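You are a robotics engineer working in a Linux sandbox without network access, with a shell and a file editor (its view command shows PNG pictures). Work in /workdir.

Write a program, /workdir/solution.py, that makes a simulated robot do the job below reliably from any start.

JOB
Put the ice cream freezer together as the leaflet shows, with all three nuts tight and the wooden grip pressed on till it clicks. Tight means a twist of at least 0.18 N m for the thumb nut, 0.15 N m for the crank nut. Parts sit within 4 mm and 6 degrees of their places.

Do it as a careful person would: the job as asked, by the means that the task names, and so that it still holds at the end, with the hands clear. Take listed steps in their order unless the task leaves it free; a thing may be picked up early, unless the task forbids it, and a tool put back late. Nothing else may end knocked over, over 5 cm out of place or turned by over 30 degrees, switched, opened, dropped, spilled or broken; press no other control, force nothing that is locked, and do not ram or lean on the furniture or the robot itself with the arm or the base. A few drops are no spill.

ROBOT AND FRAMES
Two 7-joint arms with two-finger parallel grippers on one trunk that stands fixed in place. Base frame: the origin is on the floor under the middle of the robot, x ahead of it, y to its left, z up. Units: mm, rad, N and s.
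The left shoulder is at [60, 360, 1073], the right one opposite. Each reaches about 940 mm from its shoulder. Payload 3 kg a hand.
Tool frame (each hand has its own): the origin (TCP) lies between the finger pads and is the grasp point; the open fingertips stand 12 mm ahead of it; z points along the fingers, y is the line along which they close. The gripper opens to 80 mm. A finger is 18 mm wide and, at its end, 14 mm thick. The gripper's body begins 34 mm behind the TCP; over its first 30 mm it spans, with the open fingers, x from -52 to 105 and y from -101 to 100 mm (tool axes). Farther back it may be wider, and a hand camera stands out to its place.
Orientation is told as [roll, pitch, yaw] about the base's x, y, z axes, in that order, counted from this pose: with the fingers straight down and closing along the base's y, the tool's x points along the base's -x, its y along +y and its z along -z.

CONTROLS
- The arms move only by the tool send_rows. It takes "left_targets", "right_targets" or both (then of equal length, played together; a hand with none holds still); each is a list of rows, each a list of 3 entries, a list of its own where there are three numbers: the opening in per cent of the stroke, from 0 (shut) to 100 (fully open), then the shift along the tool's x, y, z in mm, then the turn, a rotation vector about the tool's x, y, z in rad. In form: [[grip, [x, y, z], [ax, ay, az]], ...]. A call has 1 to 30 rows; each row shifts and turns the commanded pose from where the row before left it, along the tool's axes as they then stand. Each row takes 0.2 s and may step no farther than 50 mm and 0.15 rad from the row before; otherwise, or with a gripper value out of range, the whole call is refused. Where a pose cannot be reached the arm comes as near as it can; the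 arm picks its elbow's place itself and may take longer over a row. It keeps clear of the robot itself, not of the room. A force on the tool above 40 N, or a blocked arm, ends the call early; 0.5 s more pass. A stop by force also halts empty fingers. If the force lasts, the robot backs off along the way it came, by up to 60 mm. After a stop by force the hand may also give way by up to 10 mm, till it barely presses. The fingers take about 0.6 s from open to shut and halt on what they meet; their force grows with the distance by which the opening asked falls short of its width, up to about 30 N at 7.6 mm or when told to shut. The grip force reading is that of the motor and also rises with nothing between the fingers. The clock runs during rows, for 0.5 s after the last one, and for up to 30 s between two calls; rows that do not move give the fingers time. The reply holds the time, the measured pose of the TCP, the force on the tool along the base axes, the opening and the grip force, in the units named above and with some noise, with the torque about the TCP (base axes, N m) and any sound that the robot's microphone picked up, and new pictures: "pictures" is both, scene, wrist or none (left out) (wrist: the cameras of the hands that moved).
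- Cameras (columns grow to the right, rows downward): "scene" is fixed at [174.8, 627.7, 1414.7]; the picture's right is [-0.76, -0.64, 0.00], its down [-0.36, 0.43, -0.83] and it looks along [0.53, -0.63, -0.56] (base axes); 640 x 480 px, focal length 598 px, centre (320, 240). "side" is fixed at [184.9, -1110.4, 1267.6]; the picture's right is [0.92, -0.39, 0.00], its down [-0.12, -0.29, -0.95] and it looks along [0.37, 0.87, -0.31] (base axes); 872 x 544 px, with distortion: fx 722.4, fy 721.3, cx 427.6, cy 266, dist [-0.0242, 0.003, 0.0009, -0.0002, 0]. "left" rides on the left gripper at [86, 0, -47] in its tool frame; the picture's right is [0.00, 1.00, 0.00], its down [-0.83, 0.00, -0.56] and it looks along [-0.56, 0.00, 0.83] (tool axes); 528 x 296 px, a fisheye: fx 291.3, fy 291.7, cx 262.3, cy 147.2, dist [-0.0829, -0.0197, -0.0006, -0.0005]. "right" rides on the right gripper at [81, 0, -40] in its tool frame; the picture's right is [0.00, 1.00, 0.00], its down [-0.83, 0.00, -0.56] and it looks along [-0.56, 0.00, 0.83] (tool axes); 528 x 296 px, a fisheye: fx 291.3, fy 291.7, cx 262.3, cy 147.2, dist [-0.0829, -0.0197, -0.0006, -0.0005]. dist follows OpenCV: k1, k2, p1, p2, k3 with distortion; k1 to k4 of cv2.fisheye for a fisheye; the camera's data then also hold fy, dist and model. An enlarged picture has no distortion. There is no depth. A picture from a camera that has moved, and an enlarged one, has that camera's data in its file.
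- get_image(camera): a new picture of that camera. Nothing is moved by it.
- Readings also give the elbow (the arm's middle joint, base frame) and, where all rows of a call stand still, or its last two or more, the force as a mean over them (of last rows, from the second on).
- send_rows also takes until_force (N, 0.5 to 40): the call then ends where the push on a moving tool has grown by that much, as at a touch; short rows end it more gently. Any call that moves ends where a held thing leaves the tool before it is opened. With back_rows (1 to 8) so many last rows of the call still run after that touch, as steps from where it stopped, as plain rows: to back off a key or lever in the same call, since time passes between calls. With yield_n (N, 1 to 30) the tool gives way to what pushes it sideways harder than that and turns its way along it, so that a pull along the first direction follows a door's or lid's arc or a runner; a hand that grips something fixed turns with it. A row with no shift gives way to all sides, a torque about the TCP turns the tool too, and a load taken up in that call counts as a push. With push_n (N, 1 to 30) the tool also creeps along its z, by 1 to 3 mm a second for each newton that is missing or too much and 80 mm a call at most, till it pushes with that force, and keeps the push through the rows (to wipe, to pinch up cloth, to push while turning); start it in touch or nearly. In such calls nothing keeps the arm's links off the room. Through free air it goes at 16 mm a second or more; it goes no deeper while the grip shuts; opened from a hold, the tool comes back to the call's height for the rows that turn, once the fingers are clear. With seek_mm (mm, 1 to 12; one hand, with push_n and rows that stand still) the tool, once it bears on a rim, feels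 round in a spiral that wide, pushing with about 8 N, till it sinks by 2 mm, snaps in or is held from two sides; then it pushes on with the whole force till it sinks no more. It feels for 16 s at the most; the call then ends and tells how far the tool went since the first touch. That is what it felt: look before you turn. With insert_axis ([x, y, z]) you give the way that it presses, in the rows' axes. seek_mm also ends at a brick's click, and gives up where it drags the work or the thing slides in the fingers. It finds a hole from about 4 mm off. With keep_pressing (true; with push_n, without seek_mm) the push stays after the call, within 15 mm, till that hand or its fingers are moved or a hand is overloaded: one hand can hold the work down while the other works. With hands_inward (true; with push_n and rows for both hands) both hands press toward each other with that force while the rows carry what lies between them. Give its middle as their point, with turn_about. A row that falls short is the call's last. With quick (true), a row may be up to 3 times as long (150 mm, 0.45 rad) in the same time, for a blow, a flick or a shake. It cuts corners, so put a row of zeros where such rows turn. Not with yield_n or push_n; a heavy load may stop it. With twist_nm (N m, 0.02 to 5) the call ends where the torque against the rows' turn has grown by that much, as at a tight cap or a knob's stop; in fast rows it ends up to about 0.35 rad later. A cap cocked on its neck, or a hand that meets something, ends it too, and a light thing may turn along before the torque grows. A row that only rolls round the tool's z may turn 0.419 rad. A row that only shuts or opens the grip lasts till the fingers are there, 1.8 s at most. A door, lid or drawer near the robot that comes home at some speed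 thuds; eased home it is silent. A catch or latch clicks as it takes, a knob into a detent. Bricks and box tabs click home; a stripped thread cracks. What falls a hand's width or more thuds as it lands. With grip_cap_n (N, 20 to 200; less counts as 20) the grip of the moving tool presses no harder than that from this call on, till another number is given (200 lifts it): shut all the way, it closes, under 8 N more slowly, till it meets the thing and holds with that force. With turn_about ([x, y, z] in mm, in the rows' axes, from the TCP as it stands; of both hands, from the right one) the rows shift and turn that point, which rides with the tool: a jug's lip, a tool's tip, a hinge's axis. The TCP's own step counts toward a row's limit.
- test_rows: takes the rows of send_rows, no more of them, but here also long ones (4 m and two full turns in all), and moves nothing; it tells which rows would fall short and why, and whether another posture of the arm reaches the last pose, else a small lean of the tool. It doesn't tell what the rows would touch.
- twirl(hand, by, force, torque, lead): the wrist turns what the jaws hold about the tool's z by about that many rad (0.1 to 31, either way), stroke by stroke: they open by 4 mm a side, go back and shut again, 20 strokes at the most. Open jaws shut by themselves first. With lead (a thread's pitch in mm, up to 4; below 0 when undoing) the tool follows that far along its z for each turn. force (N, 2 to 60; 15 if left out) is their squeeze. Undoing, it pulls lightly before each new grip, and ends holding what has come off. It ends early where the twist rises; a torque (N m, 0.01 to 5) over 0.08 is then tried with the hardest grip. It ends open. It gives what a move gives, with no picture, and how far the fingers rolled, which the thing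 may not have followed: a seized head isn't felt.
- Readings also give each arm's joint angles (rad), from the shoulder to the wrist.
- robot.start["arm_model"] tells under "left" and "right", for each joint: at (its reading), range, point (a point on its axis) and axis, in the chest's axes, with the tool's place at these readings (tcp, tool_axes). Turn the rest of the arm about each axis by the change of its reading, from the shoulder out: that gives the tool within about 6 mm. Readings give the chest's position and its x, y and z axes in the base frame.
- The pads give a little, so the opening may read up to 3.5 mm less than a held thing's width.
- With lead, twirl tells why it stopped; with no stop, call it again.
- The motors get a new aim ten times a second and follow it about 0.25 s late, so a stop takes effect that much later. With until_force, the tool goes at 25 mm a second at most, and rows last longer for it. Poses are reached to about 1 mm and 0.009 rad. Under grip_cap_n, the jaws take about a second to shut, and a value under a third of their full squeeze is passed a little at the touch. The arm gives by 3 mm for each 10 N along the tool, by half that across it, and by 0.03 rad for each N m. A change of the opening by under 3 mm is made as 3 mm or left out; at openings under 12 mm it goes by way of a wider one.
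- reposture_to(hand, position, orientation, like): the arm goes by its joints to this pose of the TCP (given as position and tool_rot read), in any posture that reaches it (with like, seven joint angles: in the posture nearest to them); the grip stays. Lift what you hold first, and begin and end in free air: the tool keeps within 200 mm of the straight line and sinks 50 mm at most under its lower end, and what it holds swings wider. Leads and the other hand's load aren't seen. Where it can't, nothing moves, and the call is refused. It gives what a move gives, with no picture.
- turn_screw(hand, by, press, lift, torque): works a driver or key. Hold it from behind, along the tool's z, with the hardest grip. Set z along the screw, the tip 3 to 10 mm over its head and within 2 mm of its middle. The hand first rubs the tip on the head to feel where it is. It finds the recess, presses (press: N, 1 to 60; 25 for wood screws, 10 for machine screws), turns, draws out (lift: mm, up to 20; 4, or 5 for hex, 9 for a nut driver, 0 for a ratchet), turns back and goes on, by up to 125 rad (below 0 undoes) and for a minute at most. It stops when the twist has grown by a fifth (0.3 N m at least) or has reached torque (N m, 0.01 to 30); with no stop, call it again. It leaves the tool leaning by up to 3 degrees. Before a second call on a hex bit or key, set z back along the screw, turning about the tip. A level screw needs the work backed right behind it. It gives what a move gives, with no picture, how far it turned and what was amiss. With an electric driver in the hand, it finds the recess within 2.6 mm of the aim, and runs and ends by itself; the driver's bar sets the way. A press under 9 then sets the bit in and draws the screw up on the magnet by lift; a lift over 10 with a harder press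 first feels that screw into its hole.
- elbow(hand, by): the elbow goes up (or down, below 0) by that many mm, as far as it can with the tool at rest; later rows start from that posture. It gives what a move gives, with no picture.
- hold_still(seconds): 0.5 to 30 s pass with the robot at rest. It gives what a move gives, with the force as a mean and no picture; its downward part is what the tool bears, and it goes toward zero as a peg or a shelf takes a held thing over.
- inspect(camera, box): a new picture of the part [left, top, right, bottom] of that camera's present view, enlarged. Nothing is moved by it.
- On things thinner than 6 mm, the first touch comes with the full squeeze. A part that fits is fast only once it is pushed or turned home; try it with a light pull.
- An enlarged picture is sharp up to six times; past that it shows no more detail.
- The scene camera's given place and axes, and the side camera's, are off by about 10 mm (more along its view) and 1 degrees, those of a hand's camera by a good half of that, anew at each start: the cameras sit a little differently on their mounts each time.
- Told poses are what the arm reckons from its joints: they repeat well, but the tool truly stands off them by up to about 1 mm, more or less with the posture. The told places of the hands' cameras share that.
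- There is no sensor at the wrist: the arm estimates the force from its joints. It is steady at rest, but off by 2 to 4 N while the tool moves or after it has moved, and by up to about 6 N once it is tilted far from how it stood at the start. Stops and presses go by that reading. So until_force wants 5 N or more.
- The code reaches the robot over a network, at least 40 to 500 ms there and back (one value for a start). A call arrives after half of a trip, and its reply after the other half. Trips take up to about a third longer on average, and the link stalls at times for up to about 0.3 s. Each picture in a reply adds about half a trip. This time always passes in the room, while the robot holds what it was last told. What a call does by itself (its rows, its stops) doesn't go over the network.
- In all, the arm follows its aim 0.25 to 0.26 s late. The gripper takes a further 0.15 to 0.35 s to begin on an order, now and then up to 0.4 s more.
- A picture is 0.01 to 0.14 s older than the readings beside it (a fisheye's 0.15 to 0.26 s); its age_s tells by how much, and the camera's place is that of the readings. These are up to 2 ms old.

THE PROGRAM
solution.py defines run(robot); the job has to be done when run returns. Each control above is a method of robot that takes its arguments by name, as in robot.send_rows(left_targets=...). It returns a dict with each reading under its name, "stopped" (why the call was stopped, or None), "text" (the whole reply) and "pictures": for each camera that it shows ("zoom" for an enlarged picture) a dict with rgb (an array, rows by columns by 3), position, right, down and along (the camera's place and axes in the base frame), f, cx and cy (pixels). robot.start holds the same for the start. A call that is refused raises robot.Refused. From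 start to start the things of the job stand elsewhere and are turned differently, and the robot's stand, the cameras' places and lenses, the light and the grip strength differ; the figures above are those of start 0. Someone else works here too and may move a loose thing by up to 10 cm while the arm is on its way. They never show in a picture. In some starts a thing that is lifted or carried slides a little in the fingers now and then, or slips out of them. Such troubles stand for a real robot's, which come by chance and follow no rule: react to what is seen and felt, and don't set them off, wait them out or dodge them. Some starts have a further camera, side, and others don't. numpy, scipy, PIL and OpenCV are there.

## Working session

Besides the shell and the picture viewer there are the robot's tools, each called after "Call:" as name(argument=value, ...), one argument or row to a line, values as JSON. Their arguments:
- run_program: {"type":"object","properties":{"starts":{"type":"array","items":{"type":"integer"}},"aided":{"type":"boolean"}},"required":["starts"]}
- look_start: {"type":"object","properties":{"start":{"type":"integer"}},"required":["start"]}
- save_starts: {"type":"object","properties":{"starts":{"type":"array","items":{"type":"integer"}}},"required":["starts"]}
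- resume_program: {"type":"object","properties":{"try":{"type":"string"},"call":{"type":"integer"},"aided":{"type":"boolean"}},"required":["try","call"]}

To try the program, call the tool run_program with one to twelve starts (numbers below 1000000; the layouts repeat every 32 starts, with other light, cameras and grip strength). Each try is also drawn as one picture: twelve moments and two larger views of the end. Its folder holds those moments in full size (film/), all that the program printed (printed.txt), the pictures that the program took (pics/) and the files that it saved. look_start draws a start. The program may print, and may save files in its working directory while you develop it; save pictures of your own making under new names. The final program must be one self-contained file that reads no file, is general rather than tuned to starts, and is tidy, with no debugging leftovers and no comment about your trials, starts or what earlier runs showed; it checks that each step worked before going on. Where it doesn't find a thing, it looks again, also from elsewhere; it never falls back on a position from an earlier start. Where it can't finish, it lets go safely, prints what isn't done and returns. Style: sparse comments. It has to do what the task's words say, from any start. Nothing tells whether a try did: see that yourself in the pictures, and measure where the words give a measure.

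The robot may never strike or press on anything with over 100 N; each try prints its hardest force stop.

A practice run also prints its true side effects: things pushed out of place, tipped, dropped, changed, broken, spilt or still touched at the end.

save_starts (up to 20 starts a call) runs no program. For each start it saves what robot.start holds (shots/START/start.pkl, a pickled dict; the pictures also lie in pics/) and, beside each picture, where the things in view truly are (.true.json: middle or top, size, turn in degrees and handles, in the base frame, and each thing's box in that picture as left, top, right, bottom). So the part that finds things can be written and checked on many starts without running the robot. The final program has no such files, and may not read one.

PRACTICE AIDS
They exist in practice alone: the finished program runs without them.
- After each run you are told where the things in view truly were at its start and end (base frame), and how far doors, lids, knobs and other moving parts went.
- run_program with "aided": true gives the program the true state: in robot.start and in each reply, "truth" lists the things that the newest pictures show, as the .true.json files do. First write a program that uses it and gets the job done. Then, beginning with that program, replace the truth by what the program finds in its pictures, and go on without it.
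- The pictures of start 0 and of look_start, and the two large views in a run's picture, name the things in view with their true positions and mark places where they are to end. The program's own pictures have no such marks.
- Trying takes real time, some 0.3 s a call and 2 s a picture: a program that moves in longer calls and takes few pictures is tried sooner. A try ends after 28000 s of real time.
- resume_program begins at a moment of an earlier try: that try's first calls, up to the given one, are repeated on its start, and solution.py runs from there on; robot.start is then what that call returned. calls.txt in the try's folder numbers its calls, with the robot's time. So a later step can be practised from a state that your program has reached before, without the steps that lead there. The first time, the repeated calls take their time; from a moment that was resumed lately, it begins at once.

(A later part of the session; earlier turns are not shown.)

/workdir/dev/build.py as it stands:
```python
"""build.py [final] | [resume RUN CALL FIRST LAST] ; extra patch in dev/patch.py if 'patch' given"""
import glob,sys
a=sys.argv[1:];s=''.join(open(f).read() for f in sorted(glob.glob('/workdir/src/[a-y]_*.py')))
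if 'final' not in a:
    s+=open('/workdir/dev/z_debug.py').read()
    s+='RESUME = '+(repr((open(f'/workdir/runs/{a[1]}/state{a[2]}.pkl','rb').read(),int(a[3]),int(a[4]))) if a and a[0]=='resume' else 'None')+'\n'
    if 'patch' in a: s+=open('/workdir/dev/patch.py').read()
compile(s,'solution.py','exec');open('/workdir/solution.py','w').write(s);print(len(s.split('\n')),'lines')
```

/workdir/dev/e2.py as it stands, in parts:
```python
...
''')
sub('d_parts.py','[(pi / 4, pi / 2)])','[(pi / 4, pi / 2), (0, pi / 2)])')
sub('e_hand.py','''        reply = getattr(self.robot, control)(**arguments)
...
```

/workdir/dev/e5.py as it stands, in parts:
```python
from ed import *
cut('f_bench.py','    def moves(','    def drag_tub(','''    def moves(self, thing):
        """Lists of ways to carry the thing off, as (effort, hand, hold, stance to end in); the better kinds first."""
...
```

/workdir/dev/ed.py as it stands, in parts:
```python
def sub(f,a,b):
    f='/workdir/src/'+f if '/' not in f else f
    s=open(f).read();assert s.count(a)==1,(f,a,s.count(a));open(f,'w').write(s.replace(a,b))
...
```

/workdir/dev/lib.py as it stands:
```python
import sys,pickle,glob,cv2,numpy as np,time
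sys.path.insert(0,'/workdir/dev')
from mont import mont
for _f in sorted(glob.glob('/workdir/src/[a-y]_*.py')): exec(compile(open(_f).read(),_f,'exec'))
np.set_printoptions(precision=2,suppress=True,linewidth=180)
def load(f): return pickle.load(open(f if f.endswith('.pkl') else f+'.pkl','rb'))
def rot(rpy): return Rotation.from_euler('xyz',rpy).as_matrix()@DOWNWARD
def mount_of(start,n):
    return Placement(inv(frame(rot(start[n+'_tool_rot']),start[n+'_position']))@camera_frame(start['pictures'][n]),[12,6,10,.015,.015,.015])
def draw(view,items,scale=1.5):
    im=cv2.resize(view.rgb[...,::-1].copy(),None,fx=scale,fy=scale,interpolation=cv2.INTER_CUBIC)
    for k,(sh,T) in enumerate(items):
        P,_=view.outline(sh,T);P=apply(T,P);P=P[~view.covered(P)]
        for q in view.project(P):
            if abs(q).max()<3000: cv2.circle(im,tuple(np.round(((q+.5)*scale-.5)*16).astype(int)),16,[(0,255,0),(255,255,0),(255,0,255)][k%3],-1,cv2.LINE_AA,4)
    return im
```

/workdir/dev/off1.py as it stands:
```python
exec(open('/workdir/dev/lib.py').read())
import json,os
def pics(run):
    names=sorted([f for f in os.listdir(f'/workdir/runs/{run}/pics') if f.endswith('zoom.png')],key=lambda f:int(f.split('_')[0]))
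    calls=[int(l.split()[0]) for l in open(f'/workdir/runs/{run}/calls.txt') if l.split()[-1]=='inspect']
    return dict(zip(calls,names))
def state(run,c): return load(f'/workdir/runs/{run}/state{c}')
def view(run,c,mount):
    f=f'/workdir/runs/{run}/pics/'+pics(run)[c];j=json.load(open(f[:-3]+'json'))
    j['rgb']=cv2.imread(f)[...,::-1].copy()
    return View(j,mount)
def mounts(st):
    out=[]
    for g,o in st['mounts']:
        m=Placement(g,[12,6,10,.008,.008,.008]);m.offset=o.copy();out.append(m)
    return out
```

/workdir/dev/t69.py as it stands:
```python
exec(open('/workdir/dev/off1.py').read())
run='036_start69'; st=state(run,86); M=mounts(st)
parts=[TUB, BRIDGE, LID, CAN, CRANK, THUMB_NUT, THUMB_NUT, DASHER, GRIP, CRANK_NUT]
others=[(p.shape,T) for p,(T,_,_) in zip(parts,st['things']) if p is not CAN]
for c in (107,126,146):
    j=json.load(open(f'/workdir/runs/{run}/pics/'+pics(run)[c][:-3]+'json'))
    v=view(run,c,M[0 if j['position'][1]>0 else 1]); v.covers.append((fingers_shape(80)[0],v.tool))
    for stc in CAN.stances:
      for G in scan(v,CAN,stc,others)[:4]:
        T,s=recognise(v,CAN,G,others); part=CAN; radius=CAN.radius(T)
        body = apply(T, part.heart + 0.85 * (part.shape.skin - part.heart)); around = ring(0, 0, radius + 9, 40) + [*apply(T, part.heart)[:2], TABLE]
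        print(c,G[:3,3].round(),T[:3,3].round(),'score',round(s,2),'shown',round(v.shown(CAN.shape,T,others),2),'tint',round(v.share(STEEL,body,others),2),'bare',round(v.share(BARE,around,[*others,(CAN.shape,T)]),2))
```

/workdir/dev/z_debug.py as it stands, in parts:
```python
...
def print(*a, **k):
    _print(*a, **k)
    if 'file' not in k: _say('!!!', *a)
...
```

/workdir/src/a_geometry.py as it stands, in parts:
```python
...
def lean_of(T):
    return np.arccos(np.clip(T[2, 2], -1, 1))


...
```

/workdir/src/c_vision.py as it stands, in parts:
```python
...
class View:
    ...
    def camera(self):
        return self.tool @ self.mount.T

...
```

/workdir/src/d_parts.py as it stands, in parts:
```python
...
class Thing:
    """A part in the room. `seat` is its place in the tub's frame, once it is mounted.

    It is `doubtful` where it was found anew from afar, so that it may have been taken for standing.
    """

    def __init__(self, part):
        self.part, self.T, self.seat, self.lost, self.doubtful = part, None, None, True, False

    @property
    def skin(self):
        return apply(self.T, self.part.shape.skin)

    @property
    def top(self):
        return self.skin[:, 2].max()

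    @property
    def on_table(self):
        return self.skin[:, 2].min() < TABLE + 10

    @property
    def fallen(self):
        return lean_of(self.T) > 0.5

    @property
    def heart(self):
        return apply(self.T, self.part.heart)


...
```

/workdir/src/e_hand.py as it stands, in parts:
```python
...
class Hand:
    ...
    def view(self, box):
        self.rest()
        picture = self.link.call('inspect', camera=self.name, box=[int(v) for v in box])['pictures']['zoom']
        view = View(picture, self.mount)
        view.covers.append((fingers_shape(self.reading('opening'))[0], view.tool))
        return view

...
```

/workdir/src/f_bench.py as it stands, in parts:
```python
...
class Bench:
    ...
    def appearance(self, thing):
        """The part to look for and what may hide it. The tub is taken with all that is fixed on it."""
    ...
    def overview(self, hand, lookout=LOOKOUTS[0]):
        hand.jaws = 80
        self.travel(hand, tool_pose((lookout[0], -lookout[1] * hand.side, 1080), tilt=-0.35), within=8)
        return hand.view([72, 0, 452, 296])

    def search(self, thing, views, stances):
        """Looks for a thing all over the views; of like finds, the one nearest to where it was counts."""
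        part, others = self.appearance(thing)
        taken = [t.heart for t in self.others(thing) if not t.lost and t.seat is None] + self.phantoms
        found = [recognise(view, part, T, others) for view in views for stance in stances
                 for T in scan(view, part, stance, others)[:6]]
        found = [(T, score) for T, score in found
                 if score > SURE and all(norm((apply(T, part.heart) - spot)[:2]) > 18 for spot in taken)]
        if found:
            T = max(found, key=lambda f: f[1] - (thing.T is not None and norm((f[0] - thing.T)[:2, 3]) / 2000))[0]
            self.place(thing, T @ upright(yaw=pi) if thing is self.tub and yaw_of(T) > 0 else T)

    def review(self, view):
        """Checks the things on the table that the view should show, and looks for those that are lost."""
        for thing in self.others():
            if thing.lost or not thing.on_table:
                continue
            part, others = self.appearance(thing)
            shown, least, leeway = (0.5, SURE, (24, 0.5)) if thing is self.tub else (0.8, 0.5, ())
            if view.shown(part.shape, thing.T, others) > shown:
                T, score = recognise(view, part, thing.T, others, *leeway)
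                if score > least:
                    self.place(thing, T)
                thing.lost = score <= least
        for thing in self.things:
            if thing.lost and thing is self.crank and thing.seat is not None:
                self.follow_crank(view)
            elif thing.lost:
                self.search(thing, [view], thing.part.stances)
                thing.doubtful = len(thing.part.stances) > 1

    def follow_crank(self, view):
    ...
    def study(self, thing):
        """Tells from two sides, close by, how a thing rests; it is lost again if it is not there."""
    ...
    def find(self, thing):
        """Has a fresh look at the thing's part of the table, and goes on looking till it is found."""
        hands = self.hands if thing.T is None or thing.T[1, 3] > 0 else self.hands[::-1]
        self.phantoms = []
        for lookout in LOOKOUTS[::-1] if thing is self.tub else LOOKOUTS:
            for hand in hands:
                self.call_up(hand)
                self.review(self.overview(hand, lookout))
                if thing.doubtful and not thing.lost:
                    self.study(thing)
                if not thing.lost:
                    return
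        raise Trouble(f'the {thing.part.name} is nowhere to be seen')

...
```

```bash
cd /workdir/dev; python3 build.py; sed -i 's/for c in (107,126,146)/for c in (103,116,126,136,146,156)/' t69.py; time python3 t69.py; sed -n 1,200p ../runs/036_start69/log.txt | grep -n -i -E "can|search|study" | head -60
```

```text
1851 lines
103 [957. 136. 740.] [958. 138. 740.] score 0.57 shown 1.0 tint 0.92 bare 0.65
103 [772. 312. 740.] [768. 315. 740.] score 0.31 shown 1.0 tint 0.99 bare 1.0
103 [990. -91. 740.] [990. -92. 740.] score 0.43 shown 1.0 tint 0.95 bare 0.44
103 [ 929. -105.  740.] [ 927. -104.  740.] score 0.43 shown 0.83 tint 0.9 bare 0.78
103 [929. 178. 781.] [936. 183. 781.] score 0.59 shown 1.0 tint 0.84 bare 0.67
103 [877. 485. 781.] [883. 478. 781.] score 0.62 shown 0.72 tint 1.0 bare 0.82
103 [964.  67. 781.] [958.  58. 781.] score 0.66 shown 1.0 tint 0.87 bare 0.69
103 [951.  60. 781.] [961.  59. 781.] score 0.64 shown 1.0 tint 0.84 bare 0.65
116 [943. 131. 740.] [946. 132. 740.] score 0.48 shown 0.5 tint 0.88 bare 0.54
116 [967.  90. 740.] [968.  93. 740.] score 0.56 shown 0.45 tint 0.87 bare 0.57
116 [990. -64. 740.] [992. -60. 740.] score 0.47 shown 0.88 tint 1.0 bare 0.44
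116 [897.  80. 740.] [896.  78. 740.] score 0.37 shown 0.81 tint 0.9 bare 0.95
116 [1008. -122.  781.] [1001. -117.  781.] score 0.6 shown 1.0 tint 0.69 bare 0.78
116 [1008. -242.  781.] [1012. -235.  781.] score 0.62 shown 1.0 tint 0.69 bare 0.81
116 [1001. -122.  781.] [1000. -117.  781.] score 0.62 shown 1.0 tint 0.69 bare 0.78
116 [ 997. -122.  781.] [1000. -117.  781.] score 0.58 shown 1.0 tint 0.68 bare 0.81
126 [925. 326. 740.] [926. 326. 740.] score 0.69 shown 1.0 tint 1.0 bare 0.96
126 [990.  99. 740.] [984. 103. 740.] score 0.52 shown 0.49 tint 0.99 bare 0.9
126 [758. 405. 740.] [754. 403. 740.] score 0.24 shown 1.0 tint 1.0 bare 1.0
126 [577. 136. 740.] [578. 136. 740.] score 0.46 shown 0.6 tint 0.87 bare 0.94
126 [934. 402. 781.] [938. 401. 781.] score 0.62 shown 1.0 tint 1.0 bare 1.0
126 [895. 327. 781.] [897. 331. 781.] score 0.52 shown 1.0 tint 1.0 bare 1.0
126 [902. 335. 781.] [898. 331. 781.] score 0.56 shown 1.0 tint 1.0 bare 1.0
126 [882. 173. 781.] [876. 174. 781.] score 0.58 shown 0.83 tint 1.0 bare 1.0
136 [1008. -198.  740.] [1014. -196.  740.] score 0.53 shown 0.75 tint 0.76 bare 0.71
136 [ 985. -193.  740.] [ 984. -187.  740.] score 0.47 shown 0.93 tint 0.68 bare 0.65
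136 [1008. -203.  740.] [1014. -201.  740.] score 0.43 shown 0.75 tint 0.8 bare 0.76
136 [572. -82. 740.] [574. -81. 740.] score 0.31 shown 0.59 tint 0.8 bare 1.0
136 [ 994. -124.  781.] [ 999. -124.  781.] score 0.5 shown 0.93 tint 0.73 bare 1.0
136 [ 957. -132.  781.] [ 967. -125.  781.] score 0.72 shown 0.78 tint 0.7 bare 1.0
136 [ 970. -129.  781.] [ 969. -125.  781.] score 0.77 shown 0.78 tint 0.7 bare 1.0
136 [1001. -122.  781.] [1000. -122.  781.] score 0.4 shown 0.89 tint 0.73 bare 1.0
146 [962. 136. 740.] [959. 138. 740.] score 0.52 shown 1.0 tint 0.92 bare 0.62
146 [990. -91. 740.] [990. -91. 740.] score 0.42 shown 1.0 tint 0.95 bare 0.44
146 [ 976. -161.  740.] [ 977. -165.  740.] score 0.51 shown 0.66 tint 0.56 bare 0.43
146 [772. 312. 740.] [768. 313. 740.] score 0.28 shown 1.0 tint 1.0 bare 1.0
146 [929. 178. 781.] [936. 183. 781.] score 0.67 shown 1.0 tint 0.84 bare 0.63
146 [964.  67. 781.] [959.  59. 781.] score 0.64 shown 1.0 tint 0.86 bare 0.69
146 [871. 479. 781.] [882. 478. 781.] score 0.61 shown 0.73 tint 1.0 bare 1.0
146 [942. 179. 781.] [938. 183. 781.] score 0.66 shown 1.0 tint 0.84 bare 0.65
156 [925. 326. 740.] [928. 332. 740.] score 0.83 shown 0.46 tint 1.0 bare 1.0
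156 [976.  39. 740.] [975.  39. 740.] score 0.52 shown 1.0 tint 0.83 bare 0.54
156 [ 925. -119.  740.] [ 926. -119.  740.] score 0.4 shown 1.0 tint 0.82 bare 0.92
156 [971. 113. 740.] [969. 115. 740.] score 0.0 shown 0.88 tint 0.95 bare 0.19
156 [625. 275. 781.] [621. 287. 781.] score 0.53 shown 0.5 tint 0.77 bare 0.65
156 [615. 299. 781.] [615. 301. 781.] score 0.73 shown 0.5 tint 0.75 bare 0.55
156 [505. 265. 781.] [507. 264. 781.] score 0.46 shown 0.47 tint 0.78 bare 0.65
156 [624. 278. 781.] [620. 289. 781.] score 0.56 shown 0.49 tint 0.76 bare 0.62
2:14 c12 search tub [778.3 16.1 740.1 y-100.8 l0.0] 0.89
3:67 c29 search bridge [848.2 -247.0 740.0 y82.6 l0.0] 0.92
4:67 c29 search lid [839.9 409.0 740.0 y-0.0 l0.0] 0.87
5:67 c29 search can [857.8 269.6 740.0 y0.3 l0.0] 0.86
6:67 c29 search crank arm [725.0 -148.8 740.0 y-106.0 l0.0] 0.86
7:67 c29 search thumb nut [604.0 -174.7 740.0 y0.0 l0.0] 0.98
8:67 c29 search thumb nut [675.6 -300.1 740.0 y0.0 l0.0] 0.92
9:67 c29 search dasher [612.8 172.6 740.0 y-7.9 l0.0] 0.87
10:67 c29 search wooden grip [629.4 -354.0 740.0 y-0.0 l0.0] 0.87
11:67 c29 search crank nut [573.6 -269.2 740.0 y0.0 l0.0] 0.82
35:227 c86 search tub [668.7 2.7 740.0 y-83.9 l0.0] 0.85
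38:227 c86 ===== mounting the can 23:45:19 90
39:244 c90 take left can [857.4 269.9 740.0 y0.3 l0.0] tool [817.5 269.7 846.0 y-89.7 l0.0]
40:259 c93   fit7 can agree 0.97 shift [-0.83 -0.57  0.89] turn [-0.    0.01 -0.  ]
41:262 c96   fit8 can agree 0.16 shift [0.   0.03 0.08] turn [-0. -0. -0.]
42:262 c96 !!! While mounting the can: the can is not where it was expected.
43:276 c103 search can [906.5 290.4 781.0 y-74.1 l90.0] 0.72
45:314 c112   fit9 can agree 0.21 shift [-3.27 -8.16 -1.  ] turn [0.   0.   6.77]
46:314 c112   fit10 can agree 0.24 shift [ 0.73 -0.14 -0.69] turn [0.   0.   9.06]
47:314 c112   fit11 can agree 0.16 shift [ 3.07  1.02 -0.26] turn [-0.01  0.   80.22]
48:314 c112   fit12 can agree 0.13 shift [-0.62  0.13  0.27] turn [-0.01  0.    0.  ]
49:314 c112 studied can LOST
50:330 c116 search can [1000.5 -117.2 781.0 y-83.9 l90.0] 0.65
51:359 c122   fit13 can agree 0.16 shift [ 4.38 -6.49 -0.74] turn [ 0.   -0.    4.65]
52:359 c122   fit14 can agree 0.18 shift [ 0.47  0.15 -0.69] turn [ 0.   -0.   -2.75]
53:359 c122   fit15 can agree 0.34 shift [22.03  4.13 -0.54] turn [  0.01   0.   -74.88]
54:359 c122   fit16 can agree 0.32 shift [ 0.65  0.58 -0.18] turn [0.01 0.   0.1 ]
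55:359 c122 studied can LOST
56:374 c126 search can [957.3 117.0 781.0 y-17.2 l90.0] 0.72
57:400 c132   fit17 can agree 0.27 shift [-15.39   6.38   0.58] turn [ 0.    0.   -5.51]
58:400 c132   fit18 can agree 0.28 shift [-0.32 -0.73  0.35] turn [-0.    0.    1.97]
59:400 c132   fit19 can agree 0.37 shift [-8.88  3.5  -0.89] turn [-0.  -0.  -2.2]
60:400 c132   fit20 can agree 0.34 shift [-1.12 -0.72  0.28] turn [0. 0. 0.]
61:400 c132 studied can LOST
62:415 c136 search can [968.7 -124.5 781.0 y-73.4 l90.0] 0.79
63:441 c142   fit21 can agree 0.19 shift [23.57 -1.69 -0.69] turn [ 0.   -0.01 -1.89]
64:441 c142   fit22 can agree 0.20 shift [-1.36  0.19 -0.62] turn [ 0.   -0.    2.15]
65:441 c142   fit23 can agree 0.26 shift [-1.86 -2.6   2.02] turn [  0.01   0.   -75.7 ]
66:441 c142   fit24 can agree 0.28 shift [2.56 0.62 1.27] turn [ 0.01  0.   -0.34]
67:441 c142 studied can LOST
68:458 c146 search can [961.4 59.1 781.0 y103.8 l90.0] 0.67
69:458 c146 search crank nut [909.2 162.6 756.0 y-147.5 l180.0] 0.74
70:494 c152   fit25 can agree 0.24 shift [-0.61 13.89 -1.25] turn [ 0.   -0.   -1.25]
71:494 c152   fit26 can agree 0.36 shift [-0.02  0.89 -0.14] turn [ 0.01 -0.   -4.92]
72:494 c152   fit27 can agree 0.33 shift [-13.32   3.79  -0.3 ] turn [  0.01   0.   -75.07]
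73:494 c152   fit28 can agree 0.37 shift [-0.46 -0.05 -0.34] turn [0.01 0.   0.5 ]
74:494 c152 studied can LOST
75:511 c156 search can [928.0 331.8 740.0 y-0.0 l0.0] 0.83
76:546 c163   fit29 can agree 0.93 shift [-0.83 -7.3   0.97] turn [ -0.02   0.01 -40.72]
77:546 c163   fit30 can agree 0.88 shift [0.02 0.05 0.98] turn [ -0.01   0.   -29.87]
78:546 c163   fit31 can agree 0.30 shift [15.69 -3.08  0.85] turn [   0.    -0.  -163.9]
79:546 c163   fit32 can agree 0.31 shift [-0.01 -0.04  0.92] turn [ 0.   -0.   -0.01]
80:546 c163 studied can [927.2 324.6 741.0 y-70.6 l0.0]
81:546 c163 take left can [927.2 324.6 741.0 y-70.6 l0.0] tool [904.6 357.6 847.0 y-145.6 l17.2]
82:564 c166   fit33 can agree 1.00 shift [-0.68 -0.41 -0.47] turn [ 0.01 -0.05  0.  ]
83:567 c169   fit34 can agree 0.99 shift [ 0.13 -0.07  0.12] turn [ 0.01 -0.06 -0.  ]
86:590 c188   fit35 can (held) agree 0.99 shift [ 0.71 -1.28 -0.32] turn [ 0.03  0.31 -0.18]
90:611 c202   fit37 can agree 0.99 shift [-1.01 -0.46  0.38] turn [ 0.05  0.01 -0.  ]
93:619 c205 search crank nut [593.2 173.0 740.0 y0.0 l0.0] 0.84
100:656 c223   fit41 can agree 0.98 shift [-0.37 -0.14  0.31] turn [0.   0.09 0.  ]
real	1m24.273s
user	1m27.267s
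sys	0m0.708s
```

```bash
cd /workdir/dev; cat > tmp1.py <<'E'
exec(open('/workdir/dev/off1.py').read())
run='036_start69'; P=pics(run)
ims=[cv2.imread(f'/workdir/runs/{run}/pics/'+P[c]) for c in (103,126)]
print([i.shape for i in ims])
cv2.imwrite('/workdir/dev/m.jpg',np.hstack(ims))
E
python3 tmp1.py
```

```text
[(528, 528, 3), (528, 528, 3)]
```

View /workdir/dev/m.jpg

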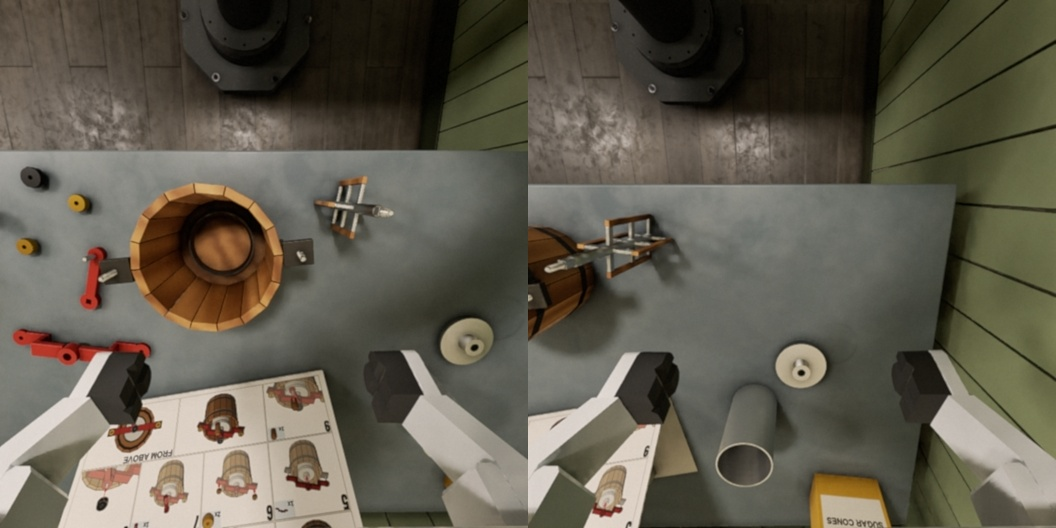

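```bash
cd /workdir/dev; cat > e1.py <<'E'
from ed import *
sub('d_parts.py','''    It is `doubtful` where it was found anew from afar, so that it may have been taken for standing.
    """

    def __init__(self, part):
        self.part, self.T, self.seat, self.lost, self.doubtful = part, None, None, True, False
''','''    It is `doubtful` where it was found anew from afar, and `last` is then where it was known to be.
    """

    def __init__(self, part):
        self.part, self.lost, self.doubtful = part, True, False
        self.T = self.last = self.seat = None
''')
sub('f_bench.py','''        """Looks for a thing all over the views; of like finds, the one nearest to where it was counts."""
        part, others = self.appearance(thing)
''','''        """Looks for a thing all over the views; of like finds, one that stands near where it was counts."""
        def merit(T, score):
            return score - 0.05 * lean_of(T) - (thing.T is not None and norm((T - thing.T)[:2, 3]) / 2000)

        part, others = self.appearance(thing)
''')
sub('f_bench.py','''            T = max(found, key=lambda f: f[1] - (thing.T is not None and norm((f[0] - thing.T)[:2, 3]) / 2000))[0]
''','''            T = max(found, key=lambda find: merit(*find))[0]
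''')
sub('f_bench.py','''            elif thing.lost:
                self.search(thing, [view], thing.part.stances)
''','''            elif thing.lost:
                thing.T = thing.last = thing.last if thing.doubtful else thing.T
                self.search(thing, [view], thing.part.stances)
''')
sub('f_bench.py','''                self.review(self.overview(hand, lookout))
                if thing.doubtful and not thing.lost:
                    self.study(thing)
                if not thing.lost:
                    return
''','''                view = self.overview(hand, lookout)
                for _ in range(2):
                    self.review(view)
                    if thing.lost:
                        break
                    if thing.doubtful:
                        self.study(thing)
                    if not thing.lost:
                        return
''')
E
python3 e1.py; cat ed.py; cat ../src/z_debug.py 2>/dev/null || cat z_debug.py; grep -n "crank nut" ../runs/036_start69/log.txt | head
```

```text
def sub(f,a,b):
    f='/workdir/src/'+f if '/' not in f else f
    s=open(f).read();assert s.count(a)==1,(f,a,s.count(a));open(f,'w').write(s.replace(a,b))
def cut(f,a,b,new=''):
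    f='/workdir/src/'+f if '/' not in f else f
    s=open(f).read();assert s.count(a)==1,(f,a,s.count(a));i=s.index(a);j=s.index(b,i+1) if b else len(s);open(f,'w').write(s[:i]+new+s[j:])


# ================================================================ debug hooks
import pickle, time, traceback
np.set_printoptions(precision=2, suppress=True, linewidth=200)
_J = {}
_LOG = None
_print = print
def print(*a, **k):
    _print(*a, **k)
    if 'file' not in k: _say('!!!', *a)
def _p(T): return f'[{T[0,3]:.1f} {T[1,3]:.1f} {T[2,3]:.1f} y{np.degrees(yaw_of(T)):.1f} l{np.degrees(lean_of(T)):.1f}]'
def _t(T): return _p(T @ frame(DOWNWARD))
def _say(*a):
    j = _J.get('j'); print(f"{j.link.readings['clock']:.0f} c{_J.get('n',0)}" if j else '', *a, file=_LOG, flush=True)
def _wrap(cls, name, before=None, after=None):
    f = getattr(cls, name)
    def g(self, *a, **k):
        if before: before(self, *a, **k)
        r = f(self, *a, **k)
        if after: after(self, r, *a, **k)
        return r
    setattr(cls, name, g)
def _call(self, r, control, **k):
    _J['n'] = _J.get('n', 0) + 1
    if r.get('heard'): _say('   HEARD', r['heard'])
    if r.get('stopped') and 'until_force' not in k and 'twist_nm' not in k and control != 'twirl': _say('   STOP', r['stopped'][:150])
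    if control != 'inspect':
        x = [l[:300] for l in r['text'].split('\n') if not l.startswith(('left_','right_','chest','clock','stopped in row','heard','stops so far')) and l.strip() and 'joints allow' not in l]
        if x: _say('   TEXT', x)
_wrap(Link, 'call', after=_call)
_wrap(Job, 'attempt', lambda s, name, step: (_J.update(j=s), _say('=====', name, time.strftime('%H:%M:%S'), round(time.process_time())), _snap(s)))
def _snap(s):
    st = dict(things=[(t.T, t.seat, t.lost) for t in s.things], site=s.site, mounts=[(h.mount.guess, h.mount.offset) for h in s.hands], jaws=[h.jaws for h in s.hands], lens=[{k: v for k, v in h.lens.items() if k != 'rgb'} for h in s.hands])
    pickle.dump(st, open(f"state{_J.get('n',0)}.pkl", 'wb'))
_wrap(Bench, 'get_bearings', after=lambda s, r: [_say(h.name, h.mount.offset * [1,1,1,100,100,100]) for h in s.hands])
_wrap(Bench, 'search', lambda s, *a: _J.pop('best', 0), after=lambda s, r, t, v, st: _say('search', t.part.name, 'LOST' if t.lost else _p(t.T), round(_J.pop('best', 0), 2)))
_wrap(Handler, 'take', lambda s, h, t, o: _say('take', h.name, t.part.name, _p(t.T), 'tool', _t(t.T @ o.T)), lambda s, r, h, t, o: _say('  held', h.reading('opening'), h.reading('contact_force'), _p(o.T @ h.carried)))
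_wrap(Handler, 'set_down', after=lambda s, r, h, p: _say('set down', _p(p)))
_wrap(Bench, 'study', after=lambda s, r, t: _say('studied', t.part.name, 'LOST' if t.lost else _p(t.T)))
_wrap(Handler, 'fetch', lambda s, t: _say('fetch', _p(t.T)), lambda s, r, t: _say('fetched', _p(t.T)))
_wrap(Handler, 'make_room', lambda s, t: _say('make room', t.part.name))
_wrap(Handler, 'drag_tub', after=lambda s, r, p: _say('dragged', r, 'site', _p(s.site), 'tub', _p(s.tub.T)))
_wrap(Job, 'take_aim', after=lambda s, r, h, j, turn: _say('  in hand', _p(h.hold.T @ h.carried), 'goals', *[_p(j.goal(turn, g)) for g in j.guides]))
_wrap(Hand, 'feel', lambda s, T, *a: _J.update(f0=s.reading('contact_force')), lambda s, r, T, *a: _say('  feel', 'TOUCH' if r else 'free', _t(s.T), 'off', s.T[:3, 3] - T[:3, 3], 'F', s.reading('contact_force') - _J['f0'], 'o', s.reading('opening')))
_wrap(Hand, 'raise_elbow', lambda s: _say('  elbow', s.name, s.reading('elbow'), s.reading('joint angles')[[0, 2]]) if abs(s.reading('joint angles')[2]) > 0.6 else 0)
def _emax(self, r, control, **k):
    for n in ('left', 'right'):
        if n + '_elbow' in r: _J['e' + n] = max(_J.get('e' + n, 0), abs(r[n + '_elbow'][1]))
    if 'twist_nm' in k: _J['tw'] = _J.get('tw', '') + ('S' if r.get('stopped') else '.')
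_wrap(Link, 'call', after=_emax)
_wrap(Job, 'tighten', after=lambda s, r, *a: _say('  tightened', _J.pop('tw', ''), 'elbows', _J.get('eleft'), _J.get('eright')))
_wrap(Bench, 'find', after=lambda s, r, t: _say('  tub at', _p(t.T)) if t is s.tub else 0)
_wrap(Hand, 'bears', after=lambda s, r, t: _say('  bears', t, r, _t(s.T)))
_wrap(Job, 'confirm', after=lambda s, r, j: _say('  confirmed', (j.thing.T - j.goal(0))[:3, 3], _p(j.thing.T)))
_wrap(Job, 'press_grip', after=lambda s, r: _say('  pressed', s.link.heard))
_locate, _recognise = locate, recognise
def recognise(view, part, T, others, *a):
    _J['quiet'] = True; r = _recognise(view, part, T, others, *a); _J['quiet'] = False
    _J['best'] = max(_J.get('best', 0), r[1]); return r
def locate(views, shape, T, pivot, reach, turns, slack, riding=False, behind=(), **kw):
    r = _locate(views, shape, T, pivot, reach, turns, slack, riding, behind, **kw)
    if not _J.get('quiet'):
        name = ([t.part.name for t in _J['j'].things if t.part.shape is shape] + ['assembly'])[0]; k = _J['k'] = _J.get('k', 0) + 1
        d = apply(r[0] @ inv(T), pivot) - pivot
        _say(f"  fit{k} {name}{' (held)' if riding else ''} agree {r[1]:.2f} shift", d, 'turn', np.degrees(turn_of((r[0] @ inv(T))[:3, :3])))
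        ims = []
        for v in views:
            W = (v.tool if riding else np.eye(4)) @ r[0]; im = v.rgb[..., ::-1].copy()
            P = apply(W, v.outline(shape, W)[0]); P = P[~v.covered(P, behind)]
            for q in v.project(P):
                if abs(q).max() < 3000: cv2.circle(im, tuple(np.round(q * 16).astype(int)), 14, (0, 255, 0), -1, cv2.LINE_AA, 4)
            ims.append(im)
        cv2.imwrite(f'fit{k:03d}.jpg', np.hstack(ims))
        if SAVE: pickle.dump(dict(name=name, T=T, pivot=pivot, reach=reach, turns=turns, slack=slack, riding=riding, result=r, behind=[([t.part.name for t in _J['j'].things if t.part.shape is s][0], G) for s, G in behind],
            views=[dict(png=cv2.imencode('.jpg', v.rgb, [1, 97])[1], f=v.f, centre=v.centre, tool=v.tool, mount=v.mount.T, opening=v.opening, load=v.covers[1][1] if len(v.covers) > 1 else None) for v in views], held=[h.load.part.name for h in _J['j'].hands if h.load]), open(f'fit{k:03d}.pkl', 'wb'))
    return r
_wrap(Hand, 'view', after=lambda s, r, box: setattr(r, 'opening', s.reading('opening')))
SAVE = False
def run(robot):
    global _LOG
    _LOG = open('log.txt', 'w'); _J['t0'] = time.time()
    try:
        if RESUME:
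            st = pickle.loads(RESUME[0]); robot.start['pictures'] = {n: dict(l, rgb=np.zeros((296, 528, 3))) for n, l in zip(('left', 'right'), st['lens'])}
            for k, v in robot.hold_still(seconds=0.5).items():
                if k != 'pictures': robot.start[k] = v
        j = Job(robot)
        if RESUME:
            for t, (T, seat, lost) in zip(j.things, st['things']): t.T, t.seat, t.lost = T, seat, lost
            for h, (g, o), jaws in zip(j.hands, st['mounts'], st['jaws']): h.mount = Placement(g, h.mount.slack); h.mount.offset = o; h.jaws = jaws
            j.site = st['site']; steps = list(j.steps())[RESUME[1]:RESUME[2]]; j.steps = lambda: steps
        j.work(); _say('END')
    except Exception:
        print(traceback.format_exc()[-600:])
11:67 c29 search crank nut [573.6 -269.2 740.0 y0.0 l0.0] 0.82
69:458 c146 search crank nut [909.2 162.6 756.0 y-147.5 l180.0] 0.74
93:619 c205 search crank nut [593.2 173.0 740.0 y0.0 l0.0] 0.84
107:690 c242 search crank nut LOST 0.61
123:767 c286 search crank nut [574.0 -269.0 740.0 y0.0 l0.0] 0.91
205:1519 c663 ===== mounting the crank nut 00:39:29 324
206:1548 c672   fit74 crank nut agree 0.91 shift [-0.12 -1.   -0.3 ] turn [  0.    -0.   -10.62]
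207:1548 c672   fit75 crank nut agree 0.90 shift [ 0.01  0.03 -0.35] turn [  0.    -0.   -25.37]
208:1548 c672   fit76 crank nut agree 0.65 shift [-3.78  0.15 -0.99] turn [ -0.    -0.   -13.85]
209:1548 c672   fit77 crank nut agree 0.63 shift [-0.21  0.35 -0.52] turn [-0.   -0.   -1.15]
```

```bash
cd /workdir/dev; cat > e1.py <<'E'
from ed import *
sub('f_bench.py','''            if thing.lost or not thing.on_table:
                continue
''','''            if thing.lost or not thing.on_table or norm(thing.heart - view.camera[:3, 3]) > 580:
                continue
''')
E
python3 e1.py; python3 build.py; time python3 fake.py 14 15 1 0.1 1 2>&1 | tail -8
```

```text
1860 lines
14 34s rows 2701 carry 369 r:bridge(45) up72 d245 lean0 tilt45; l:tub 
real	0m35.758s
user	0m35.771s
sys	0m0.103s
```

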